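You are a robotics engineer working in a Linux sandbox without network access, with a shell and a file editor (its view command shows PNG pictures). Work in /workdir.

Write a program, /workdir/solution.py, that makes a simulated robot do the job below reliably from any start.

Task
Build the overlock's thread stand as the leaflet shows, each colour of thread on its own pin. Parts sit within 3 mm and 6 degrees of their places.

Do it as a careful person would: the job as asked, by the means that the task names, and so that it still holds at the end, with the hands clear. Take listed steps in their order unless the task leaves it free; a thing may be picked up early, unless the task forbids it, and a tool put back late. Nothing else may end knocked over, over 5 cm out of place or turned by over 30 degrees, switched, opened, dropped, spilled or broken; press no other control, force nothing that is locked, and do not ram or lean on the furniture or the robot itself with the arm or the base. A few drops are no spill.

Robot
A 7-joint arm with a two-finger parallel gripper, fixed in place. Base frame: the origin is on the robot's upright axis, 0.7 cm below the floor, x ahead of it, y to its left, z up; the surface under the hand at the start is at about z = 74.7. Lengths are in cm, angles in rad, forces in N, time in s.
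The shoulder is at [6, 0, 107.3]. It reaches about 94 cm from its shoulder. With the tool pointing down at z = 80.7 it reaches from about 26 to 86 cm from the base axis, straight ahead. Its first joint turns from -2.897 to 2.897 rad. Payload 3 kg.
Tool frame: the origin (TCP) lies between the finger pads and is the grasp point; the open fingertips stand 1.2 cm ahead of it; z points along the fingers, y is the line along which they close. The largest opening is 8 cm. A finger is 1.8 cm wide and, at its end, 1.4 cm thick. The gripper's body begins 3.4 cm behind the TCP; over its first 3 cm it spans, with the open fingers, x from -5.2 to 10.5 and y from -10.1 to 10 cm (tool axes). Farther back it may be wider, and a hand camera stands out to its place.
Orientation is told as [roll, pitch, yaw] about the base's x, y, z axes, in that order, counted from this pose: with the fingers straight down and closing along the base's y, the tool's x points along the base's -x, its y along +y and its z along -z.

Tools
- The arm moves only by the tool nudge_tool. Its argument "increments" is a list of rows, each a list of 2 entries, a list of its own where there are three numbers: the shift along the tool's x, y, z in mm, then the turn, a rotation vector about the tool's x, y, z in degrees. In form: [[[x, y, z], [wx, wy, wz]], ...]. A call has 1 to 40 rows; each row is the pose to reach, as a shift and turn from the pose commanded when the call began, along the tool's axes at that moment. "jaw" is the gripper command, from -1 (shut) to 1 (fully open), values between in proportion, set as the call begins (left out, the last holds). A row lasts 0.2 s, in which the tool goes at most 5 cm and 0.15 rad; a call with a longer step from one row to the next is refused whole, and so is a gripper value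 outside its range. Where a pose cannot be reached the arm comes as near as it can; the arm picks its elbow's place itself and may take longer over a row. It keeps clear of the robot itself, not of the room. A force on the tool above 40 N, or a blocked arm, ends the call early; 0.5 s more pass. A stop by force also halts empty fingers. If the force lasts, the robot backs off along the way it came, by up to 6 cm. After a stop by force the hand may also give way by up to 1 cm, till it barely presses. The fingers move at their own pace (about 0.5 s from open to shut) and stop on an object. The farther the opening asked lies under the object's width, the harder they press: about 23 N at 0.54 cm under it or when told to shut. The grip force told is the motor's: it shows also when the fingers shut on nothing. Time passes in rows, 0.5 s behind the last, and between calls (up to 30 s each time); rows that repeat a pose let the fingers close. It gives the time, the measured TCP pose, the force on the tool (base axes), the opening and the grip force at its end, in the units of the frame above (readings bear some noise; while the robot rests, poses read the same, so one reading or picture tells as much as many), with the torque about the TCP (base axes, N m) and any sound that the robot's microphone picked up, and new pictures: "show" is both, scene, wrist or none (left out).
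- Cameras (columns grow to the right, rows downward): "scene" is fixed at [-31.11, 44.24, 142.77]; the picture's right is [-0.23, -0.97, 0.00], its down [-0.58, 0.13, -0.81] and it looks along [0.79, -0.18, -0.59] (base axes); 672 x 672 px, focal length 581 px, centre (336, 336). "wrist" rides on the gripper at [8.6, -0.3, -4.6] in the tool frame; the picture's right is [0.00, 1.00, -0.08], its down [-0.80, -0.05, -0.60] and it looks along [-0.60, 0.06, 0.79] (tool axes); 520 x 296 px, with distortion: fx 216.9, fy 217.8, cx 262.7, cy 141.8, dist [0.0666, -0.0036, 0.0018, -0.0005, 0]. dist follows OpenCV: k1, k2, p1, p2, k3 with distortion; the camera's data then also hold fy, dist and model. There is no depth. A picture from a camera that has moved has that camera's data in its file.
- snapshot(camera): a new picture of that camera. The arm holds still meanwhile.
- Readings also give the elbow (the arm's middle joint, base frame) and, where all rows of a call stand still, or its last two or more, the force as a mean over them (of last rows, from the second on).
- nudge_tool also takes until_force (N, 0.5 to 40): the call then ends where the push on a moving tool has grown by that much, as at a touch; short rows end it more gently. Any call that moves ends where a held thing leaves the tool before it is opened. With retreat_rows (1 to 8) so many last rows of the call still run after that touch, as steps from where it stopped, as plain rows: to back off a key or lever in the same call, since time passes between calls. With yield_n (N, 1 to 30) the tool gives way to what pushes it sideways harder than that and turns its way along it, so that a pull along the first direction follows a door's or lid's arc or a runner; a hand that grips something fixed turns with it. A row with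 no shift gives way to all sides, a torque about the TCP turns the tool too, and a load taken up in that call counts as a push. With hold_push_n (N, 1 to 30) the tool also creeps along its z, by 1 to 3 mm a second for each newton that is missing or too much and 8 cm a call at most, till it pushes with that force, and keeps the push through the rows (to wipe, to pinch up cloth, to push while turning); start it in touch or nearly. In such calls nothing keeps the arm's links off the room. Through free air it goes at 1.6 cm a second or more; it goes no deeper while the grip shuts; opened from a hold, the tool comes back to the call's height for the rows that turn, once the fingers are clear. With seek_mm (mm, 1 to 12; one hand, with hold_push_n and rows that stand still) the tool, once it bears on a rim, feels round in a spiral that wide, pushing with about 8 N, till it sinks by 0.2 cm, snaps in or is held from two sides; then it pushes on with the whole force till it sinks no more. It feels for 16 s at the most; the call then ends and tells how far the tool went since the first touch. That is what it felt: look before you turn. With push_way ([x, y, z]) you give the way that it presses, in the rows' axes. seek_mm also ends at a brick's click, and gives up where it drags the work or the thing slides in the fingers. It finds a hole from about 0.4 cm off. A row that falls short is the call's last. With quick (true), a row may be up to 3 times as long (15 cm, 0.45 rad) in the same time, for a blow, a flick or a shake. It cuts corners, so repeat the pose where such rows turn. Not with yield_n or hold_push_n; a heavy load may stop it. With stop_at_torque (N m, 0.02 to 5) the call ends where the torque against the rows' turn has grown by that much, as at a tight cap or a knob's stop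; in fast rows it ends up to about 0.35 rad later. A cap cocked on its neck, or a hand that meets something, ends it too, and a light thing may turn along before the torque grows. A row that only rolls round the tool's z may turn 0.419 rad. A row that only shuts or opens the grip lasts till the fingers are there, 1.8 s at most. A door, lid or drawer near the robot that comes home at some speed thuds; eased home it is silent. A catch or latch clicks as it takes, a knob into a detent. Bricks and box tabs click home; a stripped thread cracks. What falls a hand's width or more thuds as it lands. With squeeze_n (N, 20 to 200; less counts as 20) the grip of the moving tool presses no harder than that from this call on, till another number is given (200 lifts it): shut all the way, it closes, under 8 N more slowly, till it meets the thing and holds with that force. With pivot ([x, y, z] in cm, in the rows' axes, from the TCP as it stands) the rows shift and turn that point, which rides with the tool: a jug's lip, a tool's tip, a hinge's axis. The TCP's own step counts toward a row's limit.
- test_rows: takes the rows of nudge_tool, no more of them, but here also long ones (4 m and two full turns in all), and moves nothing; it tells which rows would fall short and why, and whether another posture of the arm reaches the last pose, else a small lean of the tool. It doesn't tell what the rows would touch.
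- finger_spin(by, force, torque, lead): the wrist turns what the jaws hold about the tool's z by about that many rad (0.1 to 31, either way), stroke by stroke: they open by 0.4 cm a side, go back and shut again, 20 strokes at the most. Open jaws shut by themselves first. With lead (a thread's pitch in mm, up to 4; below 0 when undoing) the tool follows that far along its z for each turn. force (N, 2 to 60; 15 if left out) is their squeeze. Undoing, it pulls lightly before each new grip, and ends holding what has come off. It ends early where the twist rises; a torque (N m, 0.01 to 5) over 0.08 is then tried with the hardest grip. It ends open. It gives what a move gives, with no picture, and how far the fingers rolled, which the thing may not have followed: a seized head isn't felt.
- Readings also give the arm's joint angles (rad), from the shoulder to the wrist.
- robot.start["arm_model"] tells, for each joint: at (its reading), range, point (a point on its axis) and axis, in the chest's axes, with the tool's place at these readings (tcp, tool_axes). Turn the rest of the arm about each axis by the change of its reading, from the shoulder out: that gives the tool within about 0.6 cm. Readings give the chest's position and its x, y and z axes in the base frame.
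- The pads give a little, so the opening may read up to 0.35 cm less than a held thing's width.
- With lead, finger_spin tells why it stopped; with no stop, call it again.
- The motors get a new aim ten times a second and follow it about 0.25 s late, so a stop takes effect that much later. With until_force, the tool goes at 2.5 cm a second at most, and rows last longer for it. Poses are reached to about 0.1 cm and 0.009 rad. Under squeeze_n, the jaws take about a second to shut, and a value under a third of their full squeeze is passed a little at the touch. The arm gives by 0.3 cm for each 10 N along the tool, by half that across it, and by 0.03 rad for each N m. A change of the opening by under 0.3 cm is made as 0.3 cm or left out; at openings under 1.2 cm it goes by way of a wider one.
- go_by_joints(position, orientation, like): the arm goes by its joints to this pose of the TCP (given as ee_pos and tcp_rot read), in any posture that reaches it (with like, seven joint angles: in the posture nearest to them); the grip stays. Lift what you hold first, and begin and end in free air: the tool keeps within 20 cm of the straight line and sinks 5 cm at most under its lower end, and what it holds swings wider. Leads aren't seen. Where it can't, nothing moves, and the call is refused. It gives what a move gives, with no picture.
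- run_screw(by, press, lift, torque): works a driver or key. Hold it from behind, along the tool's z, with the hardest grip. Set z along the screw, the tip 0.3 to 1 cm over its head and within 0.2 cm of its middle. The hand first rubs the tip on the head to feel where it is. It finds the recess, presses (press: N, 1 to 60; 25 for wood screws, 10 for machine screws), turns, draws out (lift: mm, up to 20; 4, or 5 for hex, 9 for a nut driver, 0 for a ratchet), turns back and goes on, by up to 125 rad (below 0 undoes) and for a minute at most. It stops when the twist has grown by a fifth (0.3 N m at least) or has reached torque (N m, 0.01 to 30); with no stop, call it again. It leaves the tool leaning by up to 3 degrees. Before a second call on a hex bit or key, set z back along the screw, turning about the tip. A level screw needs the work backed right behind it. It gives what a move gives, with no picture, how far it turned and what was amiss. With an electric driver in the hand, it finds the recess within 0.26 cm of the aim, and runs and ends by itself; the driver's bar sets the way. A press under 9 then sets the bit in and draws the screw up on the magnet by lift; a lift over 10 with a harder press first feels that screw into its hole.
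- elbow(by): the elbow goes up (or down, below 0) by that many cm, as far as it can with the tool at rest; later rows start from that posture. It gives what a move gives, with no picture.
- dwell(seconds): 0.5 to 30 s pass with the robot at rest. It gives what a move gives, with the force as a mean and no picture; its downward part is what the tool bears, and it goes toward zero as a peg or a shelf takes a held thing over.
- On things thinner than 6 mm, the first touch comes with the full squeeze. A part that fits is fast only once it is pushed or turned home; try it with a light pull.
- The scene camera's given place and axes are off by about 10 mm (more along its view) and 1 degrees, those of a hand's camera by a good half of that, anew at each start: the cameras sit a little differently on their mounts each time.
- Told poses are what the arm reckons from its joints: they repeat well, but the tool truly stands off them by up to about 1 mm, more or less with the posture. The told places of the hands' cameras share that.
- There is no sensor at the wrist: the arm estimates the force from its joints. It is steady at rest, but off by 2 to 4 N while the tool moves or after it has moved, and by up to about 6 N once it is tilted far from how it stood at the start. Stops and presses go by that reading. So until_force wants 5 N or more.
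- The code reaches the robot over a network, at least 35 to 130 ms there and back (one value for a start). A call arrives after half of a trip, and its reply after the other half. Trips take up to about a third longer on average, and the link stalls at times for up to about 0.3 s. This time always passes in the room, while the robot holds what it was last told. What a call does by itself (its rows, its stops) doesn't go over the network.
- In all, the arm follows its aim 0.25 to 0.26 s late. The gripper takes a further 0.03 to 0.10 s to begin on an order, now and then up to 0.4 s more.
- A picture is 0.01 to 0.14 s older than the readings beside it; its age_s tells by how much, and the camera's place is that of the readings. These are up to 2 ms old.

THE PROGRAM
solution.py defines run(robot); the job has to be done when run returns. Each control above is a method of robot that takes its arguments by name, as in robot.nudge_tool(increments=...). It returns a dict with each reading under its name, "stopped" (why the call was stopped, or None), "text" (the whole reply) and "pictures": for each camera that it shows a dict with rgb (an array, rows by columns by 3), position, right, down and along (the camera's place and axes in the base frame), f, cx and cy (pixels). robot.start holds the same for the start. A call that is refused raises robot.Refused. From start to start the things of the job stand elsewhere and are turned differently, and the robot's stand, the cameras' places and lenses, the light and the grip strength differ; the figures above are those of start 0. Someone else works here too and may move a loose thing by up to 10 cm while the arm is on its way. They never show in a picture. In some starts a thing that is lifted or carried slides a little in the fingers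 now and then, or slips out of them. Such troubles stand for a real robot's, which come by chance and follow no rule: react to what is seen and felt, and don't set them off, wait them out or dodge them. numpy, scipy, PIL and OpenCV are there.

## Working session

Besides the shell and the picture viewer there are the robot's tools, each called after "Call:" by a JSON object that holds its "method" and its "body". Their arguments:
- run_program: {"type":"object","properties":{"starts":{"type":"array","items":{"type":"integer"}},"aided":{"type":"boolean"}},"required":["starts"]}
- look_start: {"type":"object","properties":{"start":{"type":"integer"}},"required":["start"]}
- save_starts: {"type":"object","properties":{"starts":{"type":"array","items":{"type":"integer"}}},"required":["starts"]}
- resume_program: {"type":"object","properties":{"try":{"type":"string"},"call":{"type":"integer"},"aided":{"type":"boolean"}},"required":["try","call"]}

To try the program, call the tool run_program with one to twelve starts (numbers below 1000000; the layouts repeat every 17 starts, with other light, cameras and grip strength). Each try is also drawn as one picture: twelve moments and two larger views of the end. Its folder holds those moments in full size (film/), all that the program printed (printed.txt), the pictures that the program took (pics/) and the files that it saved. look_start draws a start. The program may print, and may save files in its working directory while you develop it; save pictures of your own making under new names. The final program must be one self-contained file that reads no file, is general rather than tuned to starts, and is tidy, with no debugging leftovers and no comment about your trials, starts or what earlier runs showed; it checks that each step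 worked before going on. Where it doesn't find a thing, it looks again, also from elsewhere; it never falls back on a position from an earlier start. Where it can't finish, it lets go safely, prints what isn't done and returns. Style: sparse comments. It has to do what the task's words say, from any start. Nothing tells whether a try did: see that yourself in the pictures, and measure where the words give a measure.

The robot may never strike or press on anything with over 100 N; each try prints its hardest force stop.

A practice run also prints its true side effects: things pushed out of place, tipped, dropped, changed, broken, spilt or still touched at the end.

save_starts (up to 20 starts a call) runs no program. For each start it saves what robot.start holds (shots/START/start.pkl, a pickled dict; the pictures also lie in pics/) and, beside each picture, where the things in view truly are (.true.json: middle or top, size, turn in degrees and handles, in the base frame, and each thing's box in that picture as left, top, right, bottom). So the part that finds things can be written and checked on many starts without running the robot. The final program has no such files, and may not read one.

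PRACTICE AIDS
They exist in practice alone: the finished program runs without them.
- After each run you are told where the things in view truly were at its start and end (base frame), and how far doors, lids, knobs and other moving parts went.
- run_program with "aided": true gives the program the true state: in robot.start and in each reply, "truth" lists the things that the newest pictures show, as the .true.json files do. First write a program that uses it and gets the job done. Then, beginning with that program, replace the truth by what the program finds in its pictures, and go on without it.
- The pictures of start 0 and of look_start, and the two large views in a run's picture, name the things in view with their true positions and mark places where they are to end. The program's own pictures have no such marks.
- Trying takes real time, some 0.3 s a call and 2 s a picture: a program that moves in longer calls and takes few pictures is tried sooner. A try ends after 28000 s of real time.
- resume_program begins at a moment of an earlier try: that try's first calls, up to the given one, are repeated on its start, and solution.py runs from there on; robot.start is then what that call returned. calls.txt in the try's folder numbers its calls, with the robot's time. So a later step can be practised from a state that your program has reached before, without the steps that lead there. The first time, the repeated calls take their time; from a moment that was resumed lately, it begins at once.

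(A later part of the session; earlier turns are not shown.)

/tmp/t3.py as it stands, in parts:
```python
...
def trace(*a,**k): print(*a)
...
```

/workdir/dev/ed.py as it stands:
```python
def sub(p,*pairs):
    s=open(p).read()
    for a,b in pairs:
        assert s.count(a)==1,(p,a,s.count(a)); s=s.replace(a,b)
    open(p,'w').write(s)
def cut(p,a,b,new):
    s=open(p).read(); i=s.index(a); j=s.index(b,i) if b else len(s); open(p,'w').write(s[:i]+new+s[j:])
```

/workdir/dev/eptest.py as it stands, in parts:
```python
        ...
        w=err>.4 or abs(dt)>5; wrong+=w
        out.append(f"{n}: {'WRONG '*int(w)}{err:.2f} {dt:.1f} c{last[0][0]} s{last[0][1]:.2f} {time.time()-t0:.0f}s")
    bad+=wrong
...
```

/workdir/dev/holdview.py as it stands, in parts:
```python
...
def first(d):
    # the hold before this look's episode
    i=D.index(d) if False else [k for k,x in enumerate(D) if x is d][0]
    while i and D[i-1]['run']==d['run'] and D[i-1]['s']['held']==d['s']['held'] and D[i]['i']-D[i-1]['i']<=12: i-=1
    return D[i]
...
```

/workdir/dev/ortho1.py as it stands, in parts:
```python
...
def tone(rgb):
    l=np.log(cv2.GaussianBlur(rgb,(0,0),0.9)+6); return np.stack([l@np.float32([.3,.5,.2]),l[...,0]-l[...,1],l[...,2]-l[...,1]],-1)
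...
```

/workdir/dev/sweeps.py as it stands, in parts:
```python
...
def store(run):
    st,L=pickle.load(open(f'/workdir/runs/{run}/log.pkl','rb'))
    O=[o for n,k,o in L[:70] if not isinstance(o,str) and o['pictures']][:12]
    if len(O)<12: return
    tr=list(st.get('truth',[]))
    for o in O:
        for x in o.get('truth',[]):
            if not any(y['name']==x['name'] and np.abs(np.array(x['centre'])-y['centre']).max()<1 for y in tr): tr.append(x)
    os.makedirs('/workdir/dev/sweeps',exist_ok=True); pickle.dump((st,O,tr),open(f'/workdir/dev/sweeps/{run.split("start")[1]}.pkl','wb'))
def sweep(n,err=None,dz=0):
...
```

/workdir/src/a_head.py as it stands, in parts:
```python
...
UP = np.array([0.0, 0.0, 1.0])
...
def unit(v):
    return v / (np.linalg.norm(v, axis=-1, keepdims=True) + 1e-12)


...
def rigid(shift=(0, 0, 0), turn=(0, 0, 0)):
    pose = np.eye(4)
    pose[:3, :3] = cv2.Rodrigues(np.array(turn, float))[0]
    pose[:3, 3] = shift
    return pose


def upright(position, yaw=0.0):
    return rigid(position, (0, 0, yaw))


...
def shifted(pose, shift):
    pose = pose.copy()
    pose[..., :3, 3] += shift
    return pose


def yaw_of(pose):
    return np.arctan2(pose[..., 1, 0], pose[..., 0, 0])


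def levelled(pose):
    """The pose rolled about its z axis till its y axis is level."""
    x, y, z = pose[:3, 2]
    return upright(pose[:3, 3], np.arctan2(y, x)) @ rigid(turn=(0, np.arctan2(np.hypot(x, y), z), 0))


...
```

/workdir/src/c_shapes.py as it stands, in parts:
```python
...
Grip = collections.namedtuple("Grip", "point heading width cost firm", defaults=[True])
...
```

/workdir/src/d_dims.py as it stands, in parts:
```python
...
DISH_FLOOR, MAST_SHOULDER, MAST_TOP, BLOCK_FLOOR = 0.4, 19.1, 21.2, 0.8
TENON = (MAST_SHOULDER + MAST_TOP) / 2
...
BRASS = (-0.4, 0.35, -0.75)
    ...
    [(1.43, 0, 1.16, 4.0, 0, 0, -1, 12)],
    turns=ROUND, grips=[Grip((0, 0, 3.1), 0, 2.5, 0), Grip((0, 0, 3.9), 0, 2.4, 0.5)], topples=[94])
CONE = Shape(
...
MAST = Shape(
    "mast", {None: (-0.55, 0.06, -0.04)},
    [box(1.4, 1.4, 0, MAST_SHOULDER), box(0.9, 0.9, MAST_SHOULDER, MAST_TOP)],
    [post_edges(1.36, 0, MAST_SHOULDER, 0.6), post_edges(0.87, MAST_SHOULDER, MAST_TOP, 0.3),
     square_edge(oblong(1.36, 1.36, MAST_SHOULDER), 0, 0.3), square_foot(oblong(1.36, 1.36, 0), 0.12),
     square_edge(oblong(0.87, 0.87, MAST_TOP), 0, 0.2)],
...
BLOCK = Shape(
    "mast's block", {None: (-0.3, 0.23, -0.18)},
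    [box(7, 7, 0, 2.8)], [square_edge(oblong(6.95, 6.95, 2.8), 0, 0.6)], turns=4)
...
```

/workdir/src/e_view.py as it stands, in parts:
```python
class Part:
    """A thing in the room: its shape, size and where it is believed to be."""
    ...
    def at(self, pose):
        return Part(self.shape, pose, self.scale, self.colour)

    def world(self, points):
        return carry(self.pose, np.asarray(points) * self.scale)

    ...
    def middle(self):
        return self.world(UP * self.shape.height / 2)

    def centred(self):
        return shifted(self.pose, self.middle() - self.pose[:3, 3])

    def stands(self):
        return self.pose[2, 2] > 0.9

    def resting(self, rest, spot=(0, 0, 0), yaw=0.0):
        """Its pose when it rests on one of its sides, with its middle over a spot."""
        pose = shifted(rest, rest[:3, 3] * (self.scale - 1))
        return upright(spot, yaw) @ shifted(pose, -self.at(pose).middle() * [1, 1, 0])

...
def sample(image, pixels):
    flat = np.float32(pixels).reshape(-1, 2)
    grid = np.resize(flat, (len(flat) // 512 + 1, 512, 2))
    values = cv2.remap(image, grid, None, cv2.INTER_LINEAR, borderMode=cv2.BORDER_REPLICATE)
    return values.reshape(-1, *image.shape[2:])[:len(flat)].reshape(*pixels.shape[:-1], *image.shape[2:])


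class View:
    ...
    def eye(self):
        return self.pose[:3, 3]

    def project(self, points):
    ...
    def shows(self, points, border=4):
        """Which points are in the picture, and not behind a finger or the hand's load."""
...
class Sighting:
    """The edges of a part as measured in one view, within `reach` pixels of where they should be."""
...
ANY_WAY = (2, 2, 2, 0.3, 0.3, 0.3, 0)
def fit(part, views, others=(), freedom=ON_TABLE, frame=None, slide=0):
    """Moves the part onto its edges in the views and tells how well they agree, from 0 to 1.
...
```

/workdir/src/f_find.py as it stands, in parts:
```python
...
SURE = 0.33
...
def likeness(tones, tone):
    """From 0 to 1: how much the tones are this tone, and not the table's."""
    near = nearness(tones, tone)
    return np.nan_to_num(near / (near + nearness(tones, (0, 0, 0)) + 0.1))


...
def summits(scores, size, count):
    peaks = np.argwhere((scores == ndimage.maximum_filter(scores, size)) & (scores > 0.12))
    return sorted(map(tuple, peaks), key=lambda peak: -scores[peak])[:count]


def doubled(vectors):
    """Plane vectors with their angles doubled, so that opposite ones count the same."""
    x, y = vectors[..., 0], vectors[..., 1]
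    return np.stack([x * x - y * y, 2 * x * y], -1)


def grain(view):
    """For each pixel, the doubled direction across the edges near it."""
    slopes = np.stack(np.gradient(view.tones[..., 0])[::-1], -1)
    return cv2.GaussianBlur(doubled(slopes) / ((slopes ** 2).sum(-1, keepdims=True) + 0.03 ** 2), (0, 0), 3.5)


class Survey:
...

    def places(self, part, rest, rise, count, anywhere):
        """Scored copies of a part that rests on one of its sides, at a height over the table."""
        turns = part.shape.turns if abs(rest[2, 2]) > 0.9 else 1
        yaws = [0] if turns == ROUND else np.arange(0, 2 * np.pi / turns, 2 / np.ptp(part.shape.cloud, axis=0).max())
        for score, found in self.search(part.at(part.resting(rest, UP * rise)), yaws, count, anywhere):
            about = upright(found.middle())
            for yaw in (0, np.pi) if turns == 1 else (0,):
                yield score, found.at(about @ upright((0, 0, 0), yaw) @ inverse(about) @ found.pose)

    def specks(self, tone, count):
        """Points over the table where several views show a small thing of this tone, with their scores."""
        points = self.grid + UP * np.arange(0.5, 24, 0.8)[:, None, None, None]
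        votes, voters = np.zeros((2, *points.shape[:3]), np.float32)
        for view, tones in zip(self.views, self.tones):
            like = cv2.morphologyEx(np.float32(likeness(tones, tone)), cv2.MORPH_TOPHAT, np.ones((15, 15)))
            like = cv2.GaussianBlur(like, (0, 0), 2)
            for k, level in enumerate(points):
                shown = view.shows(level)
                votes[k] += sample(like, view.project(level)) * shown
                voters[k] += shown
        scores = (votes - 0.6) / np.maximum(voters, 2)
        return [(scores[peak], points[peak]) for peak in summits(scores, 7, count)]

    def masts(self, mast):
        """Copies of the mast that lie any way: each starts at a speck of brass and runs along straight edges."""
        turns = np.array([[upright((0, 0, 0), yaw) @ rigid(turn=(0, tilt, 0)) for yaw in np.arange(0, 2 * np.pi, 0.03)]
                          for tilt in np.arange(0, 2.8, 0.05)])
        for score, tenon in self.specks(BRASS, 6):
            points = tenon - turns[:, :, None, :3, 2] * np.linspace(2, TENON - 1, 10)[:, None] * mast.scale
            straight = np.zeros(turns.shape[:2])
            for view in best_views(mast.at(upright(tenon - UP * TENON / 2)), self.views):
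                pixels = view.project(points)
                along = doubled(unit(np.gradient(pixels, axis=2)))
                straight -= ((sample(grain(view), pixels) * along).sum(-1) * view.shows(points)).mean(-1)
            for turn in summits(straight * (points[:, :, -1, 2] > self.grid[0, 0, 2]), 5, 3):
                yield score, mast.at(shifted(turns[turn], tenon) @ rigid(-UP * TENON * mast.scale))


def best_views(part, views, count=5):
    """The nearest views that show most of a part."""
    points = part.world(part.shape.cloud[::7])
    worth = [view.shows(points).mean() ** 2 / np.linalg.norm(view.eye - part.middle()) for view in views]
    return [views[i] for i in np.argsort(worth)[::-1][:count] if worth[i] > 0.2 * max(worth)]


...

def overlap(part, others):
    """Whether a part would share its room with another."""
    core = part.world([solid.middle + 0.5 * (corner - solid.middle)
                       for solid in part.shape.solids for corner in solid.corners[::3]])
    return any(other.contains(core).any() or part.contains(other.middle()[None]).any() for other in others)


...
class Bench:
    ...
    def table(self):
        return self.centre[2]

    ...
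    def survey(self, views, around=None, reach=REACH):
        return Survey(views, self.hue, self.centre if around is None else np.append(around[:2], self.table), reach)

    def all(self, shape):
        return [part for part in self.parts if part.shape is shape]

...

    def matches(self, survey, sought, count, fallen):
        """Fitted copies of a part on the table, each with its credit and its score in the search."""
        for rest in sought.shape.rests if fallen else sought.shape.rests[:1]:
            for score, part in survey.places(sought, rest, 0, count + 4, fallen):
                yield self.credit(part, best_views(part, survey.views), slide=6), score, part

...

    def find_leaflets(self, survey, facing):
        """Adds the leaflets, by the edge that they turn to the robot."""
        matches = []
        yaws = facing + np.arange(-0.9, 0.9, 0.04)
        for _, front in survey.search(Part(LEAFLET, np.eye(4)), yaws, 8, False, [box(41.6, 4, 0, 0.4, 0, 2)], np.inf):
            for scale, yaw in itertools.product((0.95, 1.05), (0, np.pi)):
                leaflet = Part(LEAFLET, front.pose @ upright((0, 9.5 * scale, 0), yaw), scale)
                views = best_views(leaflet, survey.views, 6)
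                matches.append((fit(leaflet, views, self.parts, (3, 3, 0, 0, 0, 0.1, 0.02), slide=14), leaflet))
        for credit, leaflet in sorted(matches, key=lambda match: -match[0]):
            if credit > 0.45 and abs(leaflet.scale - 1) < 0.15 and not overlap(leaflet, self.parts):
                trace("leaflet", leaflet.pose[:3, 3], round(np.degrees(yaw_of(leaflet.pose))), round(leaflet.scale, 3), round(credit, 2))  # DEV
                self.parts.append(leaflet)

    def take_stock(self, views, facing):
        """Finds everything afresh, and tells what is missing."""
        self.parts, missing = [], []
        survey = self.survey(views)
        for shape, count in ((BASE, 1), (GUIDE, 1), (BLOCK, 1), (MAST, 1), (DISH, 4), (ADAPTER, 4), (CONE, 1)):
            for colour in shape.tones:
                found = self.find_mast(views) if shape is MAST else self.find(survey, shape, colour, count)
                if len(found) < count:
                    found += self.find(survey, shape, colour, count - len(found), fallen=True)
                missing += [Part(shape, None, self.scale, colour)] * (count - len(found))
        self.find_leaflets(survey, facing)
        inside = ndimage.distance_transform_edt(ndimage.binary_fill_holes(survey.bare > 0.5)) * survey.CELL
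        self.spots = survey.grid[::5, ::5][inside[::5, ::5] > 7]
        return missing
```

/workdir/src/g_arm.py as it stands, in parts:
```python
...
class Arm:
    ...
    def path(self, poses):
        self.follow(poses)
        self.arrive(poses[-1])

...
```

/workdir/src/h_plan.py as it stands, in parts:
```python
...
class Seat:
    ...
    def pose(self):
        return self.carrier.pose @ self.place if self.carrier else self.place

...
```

View /workdir/pics/s.png

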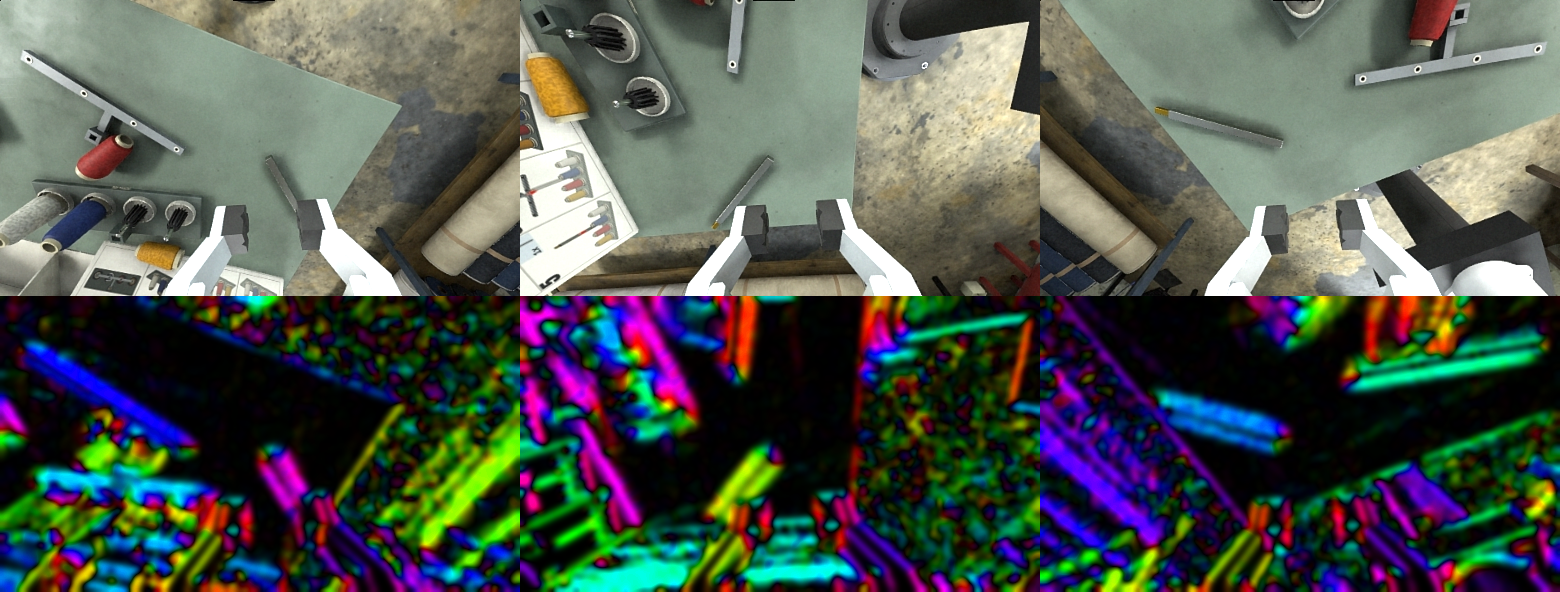

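```bash
cd /workdir && cat > /tmp/e1.py <<'E'
import sys; sys.path.insert(0,'/workdir/dev')
from ed import *
cut('src/f_find.py','    def specks(self','def best_views','''    def specks(self, tone, count):
        """Points over the table where several views show a small thing of this tone."""
        points = self.grid + UP * np.arange(0.6, 24, 0.8)[:, None, None, None]
        votes, voters = np.zeros((2, *points.shape[:3]), np.float32)
        for view, tones in zip(self.views, self.tones):
            like = cv2.morphologyEx(np.float32(likeness(tones, tone)), cv2.MORPH_TOPHAT, np.ones((15, 15)))
            like = cv2.GaussianBlur(cv2.dilate(like, np.ones((3, 3))), (0, 0), 2)
            for k, level in enumerate(points):
                shown = view.shows(level)
                votes[k] += sample(like, view.project(level)) * shown
                voters[k] += shown
        return [points[peak] for peak in summits((votes - 0.8) / np.maximum(voters, 2), 7, count)]

    def masts(self, mast):
        """Copies of the mast that lie any way: each starts at a speck of brass and runs between straight edges."""
        turns = np.array([[upright((0, 0, 0), yaw) @ rigid(turn=(0, tilt, 0)) for yaw in np.arange(0, 2 * np.pi, 0.03)]
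                          for tilt in np.radians(range(0, 160, 3))])
        axes = turns[:, :, None, :3, 2]
        for tenon in self.specks(BRASS, 10):
            points = tenon - axes * np.linspace(2, TENON - 1, 10)[:, None] * mast.scale
            straight = np.zeros(turns.shape[:2])
            for view in best_views(mast.at(upright(tenon - UP * TENON / 2)), self.views):
                along = doubled(unit(np.gradient(view.project(points), axis=2)))
                aside, across = 0.85 * unit(np.cross(axes, tenon - view.eye)), grain(view)
                flanks = sample(across, view.project(points + aside)) + sample(across, view.project(points - aside))
                straight -= ((flanks * along).sum(-1) * view.shows(points)).mean(-1)
            for turn in summits(straight * (points[:, :, -1, 2] > self.grid[0, 0, 2]), 5, 3):
                yield mast.at(shifted(turns[turn], tenon) @ rigid(-UP * TENON * mast.scale))


''')
sub('src/f_find.py',('+ 0.03 ** 2), (0, 0), 3.5)','+ 0.03 ** 2), (0, 0), 2.5)'))
cut('src/f_find.py','    def matches(self, survey','    def find_leaflets','''    def add(self, parts, count):
        """Adds the first so many of some parts that have room, and gives them."""
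        found = []
        for part in parts:
            if len(found) < count and not overlap(part, self.parts):
                self.parts.append(part)
                found.append(part)
        return found

    def find(self, survey, sought, count=1):
        """Adds the likeliest parts of a kind that stand on the table and are not known yet."""
        matches = []
        for score, part in survey.places(sought, np.eye(4), count + 4):
            credit = self.credit(part, best_views(part, survey.views), slide=6)
            if credit > SURE and credit * score > 0.1:
                matches.append((credit * score, part))
        return self.add(ranked(matches), count)

    def guesses(self, survey, sought):
        """Copies of a part where it may have fallen, each with whether it would rest on the table alone."""
        if sought.shape is MAST:
            yield from ((mast, False) for mast in survey.masts(sought))
            return
        for rest in sought.shape.rests:
            yield from ((part, True) for _, part in survey.places(sought, rest, 6))
        leans = [*sought.shape.rests, rigid(turn=(0, 0.75, 0))] if sought.shape.grips else []
        for rest, rise in itertools.product(leans, (1.2, 3.5, 6)):
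            yield from ((part, False) for _, part in survey.places(sought, shifted(rest, UP * rise), 6))

    def find_fallen(self, survey, sought, guesses=()):
        """Copies of a part, lying any way and on anything, that the survey bears out; the best comes first."""
        matches = []
        fixed = [part for part in self.parts if part.shape is sought.shape or not part.shape.grips]
        for part, flat in itertools.chain(guesses, self.guesses(survey, sought)):
            if overlap(part, self.all(part.shape)):
                continue
            views = best_views(part, survey.views, 6)
            for slide in (8, 4, 0):
                options = {} if flat else {"freedom": ANY_WAY, "frame": part.centred()}
                credit = self.credit(part, views, slide=slide, **options) * (1 if flat else 0.88)
                if credit < 0.2:
                    break
            if credit < SURE or overlap(part, fixed) or sum(Sighting(part, view, self.parts).share for view in views) < 1.2:
                continue
            if part.shape.turns > 1 and not part.stands():
                part.pose = levelled(part.pose)
            if -0.5 < part.world(part.shape.cloud)[:, 2].min() - self.table < 12:
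                matches.append((credit, part))
        for credit, part in sorted(matches, key=lambda match: -match[0])[:1]:  # DEV
            trace("found", part, part.middle(), round(credit, 2), len(matches), check=part)  # DEV
        return ranked(matches)

    def find_mast(self, views):
        for block in self.all(BLOCK):
            mast = Part(MAST, shifted(block.pose, UP * BLOCK_FLOOR * self.scale), self.scale)
            if self.credit(mast, best_views(mast, views), freedom=(0.1, 0.1, 0, 0, 0, 0.05, 0)) > SURE:
                self.parts.append(mast)
                return [mast]
        return []

    def find_again(self, part, survey, riders):
        """The pose of a lost part, if the survey shows it; its riders have gone with it."""
        trial = copy.copy(self)
        trial.parts = [other for other in self.parts if other not in riders]
        if part.shape is MAST:
            block = self.all(BLOCK)[0]
            trial.parts.remove(block)
            if trial.credit(block.at(block.pose), best_views(block, survey.views)) < SURE:
                block.pose = (trial.find(survey, block) or [block])[0].pose
            trial.parts = list(self.parts)
            for mast in trial.find_mast(survey.views):
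                return mast.pose
        drop = self.table + 0.7 - part.world(part.shape.cloud)[:, 2].min()
        guesses = [(part.at(pose), False) for pose in (part.pose, shifted(part.pose, UP * drop)) if part.shape.grips]
        return next((found.pose for found in trial.find_fallen(survey, part, guesses)), None)

''')
sub('src/f_find.py',
('''    def places(self, part, rest, rise, count, anywhere):
        """Scored copies of a part that rests on one of its sides, at a height over the table."""
        turns = part.shape.turns if abs(rest[2, 2]) > 0.9 else 1
''','''    def places(self, part, rest, count, anywhere=False):
        """Scored copies of a part that rests on one of its sides."""
        turns = part.shape.turns if abs(rest[2, 2]) > 0.9 else 1
'''),
('part.resting(rest, UP * rise)','part.resting(rest)'),
('survey.places(sought, rest, 6))','survey.places(sought, rest, 6, True))'),
('shifted(rest, UP * rise), 6))','shifted(rest, UP * rise), 6, True))'),
('''                found = self.find_mast(views) if shape is MAST else self.find(survey, shape, colour, count)
                if len(found) < count:
                    found += self.find(survey, shape, colour, count - len(found), fallen=True)
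                missing += [Part(shape, None, self.scale, colour)] * (count - len(found))
''','''                sought = Part(shape, None, self.scale, colour)
                found = self.find_mast(views) if shape is MAST else self.find(survey, sought, count)
                if len(found) < count:
                    found += self.add(self.find_fallen(survey, sought), count - len(found))
                missing += [sought] * (count - len(found))
'''),
('''        for credit, leaflet in sorted(matches, key=lambda match: -match[0]):
            if credit > 0.45 and abs(leaflet.scale - 1) < 0.15 and not overlap(leaflet, self.parts):
                trace("leaflet", leaflet.pose[:3, 3], round(np.degrees(yaw_of(leaflet.pose))), round(leaflet.scale, 3), round(credit, 2))  # DEV
                self.parts.append(leaflet)
''','''        self.add(ranked(matches), len(matches))
'''),
('''                matches.append((fit(leaflet, views, self.parts, (3, 3, 0, 0, 0, 0.1, 0.02), slide=14), leaflet))
''','''                credit = fit(leaflet, views, self.parts, (3, 3, 0, 0, 0, 0.1, 0.02), slide=14)
                if credit > 0.45 and abs(leaflet.scale - 1) < 0.15:
                    matches.append((credit, leaflet))
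'''),
('''def overlap(part''','''def ranked(matches):
    return [part for _, part in sorted(matches, key=lambda match: -match[0])]


def overlap(part'''))
sub('src/d_dims.py',('Grip((0, 0, 3.9), 0, 2.4, 0.5)], topples=[94])','Grip((0, 0, 3.9), 0, 2.4, 0.5)], topples=[94, 180])'))
E
python /tmp/e1.py; cd dev; sed -i 's/ s{last\[0\]\[1\]:.2f}//' eptest.py; (python eptest.py mast,dish,"guide arm" 3,7 > /tmp/a.txt 2>&1 & python eptest.py cone,adapter 3,7 > /tmp/b.txt 2>&1; wait); cat /tmp/a.txt /tmp/b.txt
```

```text
01620_0395 mast 102 3: 0.08 -0.0 c0.64 2s | 7: 0.08 0.1 c0.65 10s
01622_0391 mast 86 3: 0.26 -0.0 c0.57 8s | 7: 0.25 -0.3 c0.53 11s
01714_0145 dish 0 3: 0.08 0.0 c0.67 3s
01714_0839 mast 97 3: WRONG 33.02 54.9 c0.33 6s | 7: 0.11 -0.5 c0.59 18s
01726_0074 dish 14 3: 0.11 0.2 c0.71 3s | 7: 0.11 0.1 c0.76 5s
01726_0127 dish 0 3: 0.12 0.0 c0.79 4s
01726_0146 dish 0 3: 0.11 0.0 c0.76 4s
01726_0538 mast 90 3: 0.18 -0.2 c0.65 2s | 7: 0.18 -0.5 c0.55 5s
01726_0597 mast 90 3: 0.33 0.2 c0.71 3s | 7: 0.18 0.2 c0.64 10s
01728_0754 mast 90 3: 0.29 -0.3 c0.71 3s | 7: 0.12 0.2 c0.69 7s
01730_0071 dish 0 3: 0.16 0.0 c0.74 3s
01730_0117 dish 0 3: 0.11 0.0 c0.82 4s
01730_0139 dish 0 3: 0.13 0.0 c0.84 4s
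01733_0281 guide arm 0 3: 0.10 0.0 c0.87 8s
01733_0606 mast 0 3: 0.08 0.1 c0.6 3s
01734_0073 dish 0 3: 0.12 0.0 c0.73 4s
01734_0605 mast 0 3: 0.13 0.2 c0.6 4s | 7: 0.13 0.1 c0.57 13s
01734_0635 mast 0 3: 0.13 0.1 c0.6 3s
01734_0656 mast 90 3: 0.23 -0.0 c0.71 3s | 7: 0.20 -0.1 c0.64 20s
01734_0743 guide arm 13 3: 0.14 -0.6 c0.72 9s | 7: 0.11 -0.4 c0.7 14s
01735_0546 mast 0 3: WRONG 0.66 0.1 c0.62 4s
01736_0075 dish 0 3: 0.09 0.0 c0.82 4s
01736_0093 dish 0 3: 0.04 0.0 c0.79 3s
01736_0534 mast 90 3: WRONG 25.54 40.9 c0.34 3s | 7: 0.11 -0.0 c0.61 10s
01736_0576 mast 90 
3 of 35
01620_0332 red cone 94 3: 0.10 -0.0 c0.65 3s
01714_0191 adapter 0 3: 0.08 0.0 c0.86 8s
01714_0260 adapter 94 3: 0.11 -0.0 c0.78 8s | 7: 0.11 -0.0 c0.79 9s
01714_0292 adapter 180 3: 0.12 -1.1 c0.71 8s | 7: 0.07 -0.5 c0.65 10s
01714_0343 adapter 94 3: 0.15 0.0 c0.85 7s | 7: 0.13 0.0 c0.8 10s
01714_0398 adapter 94 3: 0.15 -0.0 c0.92 8s | 7: 0.15 -0.0 c0.79 13s
01714_0474 white cone 0 3: 0.05 0.0 c0.8 7s
01714_0493 white cone 0 3: 0.07 0.0 c0.79 7s
01714_0514 white cone 0 3: 0.05 0.0 c0.81 6s
01714_0558 blue cone 40 3: 0.02 0.2 c0.62 3s | 7: NONE
01714_0736 yellow cone 0 3: 0.12 0.0 c0.89 4s
01726_0329 yellow cone 94 3: 0.07 -1.0 c0.72 3s | 7: 0.07 -0.1 c0.67 4s
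01726_0385 red cone 0 3: 0.06 0.0 c0.91 4s
01726_0408 red cone 94 3: WRONG 1.00 0.0 c0.66 3s | 7: WRONG 0.92 2.1 c0.57 4s
01728_0198 adapter 94 3: 0.11 -0.0 c0.94 9s | 7: 0.11 -0.0 c0.88 13s
01728_0327 adapter 94 3: 0.08 0.0 c0.84 8s | 7: 0.08 0.0 c0.89 12s
01728_0370 adapter 94 3: 0.13 0.0 c0.93 8s | 7: 0.12 -0.0 c0.85 10s
01728_0408 adapter 94 3: 0.11 0.0 c0.94 10s | 7: 0.10 -0.0 c0.88 13s
01728_0445 adapter 94 3: 0.06 0.0 c0.95 9s | 7: 0.08 0.0 c0.88 10s
01728_0482 adapter 94 3: 0.08 0.0 c0.94 11s | 7: 0.08 -0.0 c0.88 12s
01728_0540 adapter 0 3: 0.08 0.6 c0.78 7s
01728_0631 red cone 0 3: 0.08 0.0 c0.93 3s
01728_0652 red cone 94 3: 0.08 0.1 c0.8 3s | 7: 0.07 0.6 c0.78 4s
01730_0309 adapter 94 3: 0.16 -0.0 c0.76 6s | 7: 0.16 -0.0 c0.74 10s
01733_0172 adapter 94 3: 0.09 -0.0 c0.78 7s | 7: 0.08 -0.0 c0.83 10s
01733_0248 adapter 94 3: 0.08 -0.0 c0.82 7s | 7: 0.10 -0.0 c0.8 9s
01733_0311 adapter 94 3: 0.12 -0.0 c0.94 7s | 7: 0.12 -0.0 c0.86 9s
01733_0352 adapter 94 3: 0.07 -0.0 c0.92 7s | 7: 0.08 -0.0 c0.83 9s
01733_0390 adapter 94 3: 0.09 -0.0 c0.83 8s | 7: 0.09 -0.0 c0.79 11s
01733_0463 blue cone 0 3: 0.03 0.0 c0.92 4s
01733_0534 red cone 0 3: 0.04 0.0 c0.92 3s
01734_0293 adapter 94 3: 0.15 -0.0 c0.91 8s | 7: 0.16 0.0 c0.82 10s
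01734_0351 white cone 94 3: WRONG 0.72 -0.0 c0.57 8s | 7: 0.13 0.0 c0.61 10s
01734_0382 red cone 41 3: WRONG 0.95 55.8 c0.41 3s | 7: NONE
01734_0477 yellow cone 0 3: 0.14 0.0 c0.8 4s | 7: 0.14 0.0 c0.78 5s
01735_0277 yellow cone 77 3: NONE | 7: NONE
01735_0485 red cone 0 3: 0.03 0.0 c0.87 2s
01735_0508 red cone 94 3: WRONG 0.93 0.9 c0.67 3s | 7: 0.07 -0.6 c0.78 5s
01736_0231 adapter 0 3: 0.05 0.0 c0.86 9s
01736_0340 white cone 94 3: 0.03 -0.0 c0.86 8s | 7: 0.03 -0.0 c0.82 11s
01736_0391 red cone 94 3: 0.06 0.0 c0.84 4s | 7: 0.05 -0.0 c0.81 5s
01736_0470 yellow cone 94 3: 0.05 0.0 c0.66 4s | 7: 0.06 -0.0 c0.72 5s
9 of 71
```

```bash
cd /workdir && ls && wc -l src/*.py && cat dev/build.sh
```

```text
__pycache__
bak
dev
eps
pics
runs
shots
solution.py
src
start0
   90 src/a_head.py
   71 src/b_chain.py
  163 src/c_shapes.py
   79 src/d_dims.py
  261 src/e_view.py
  350 src/f_find.py
   93 src/g_arm.py
  184 src/h_plan.py
  523 src/i_job.py
 1814 total
#!/bin/bash
# build.sh [extra files]: dev build
cd /workdir; cat src/*.py "$@" > solution.py; python -m py_compile solution.py; wc -l solution.py
```

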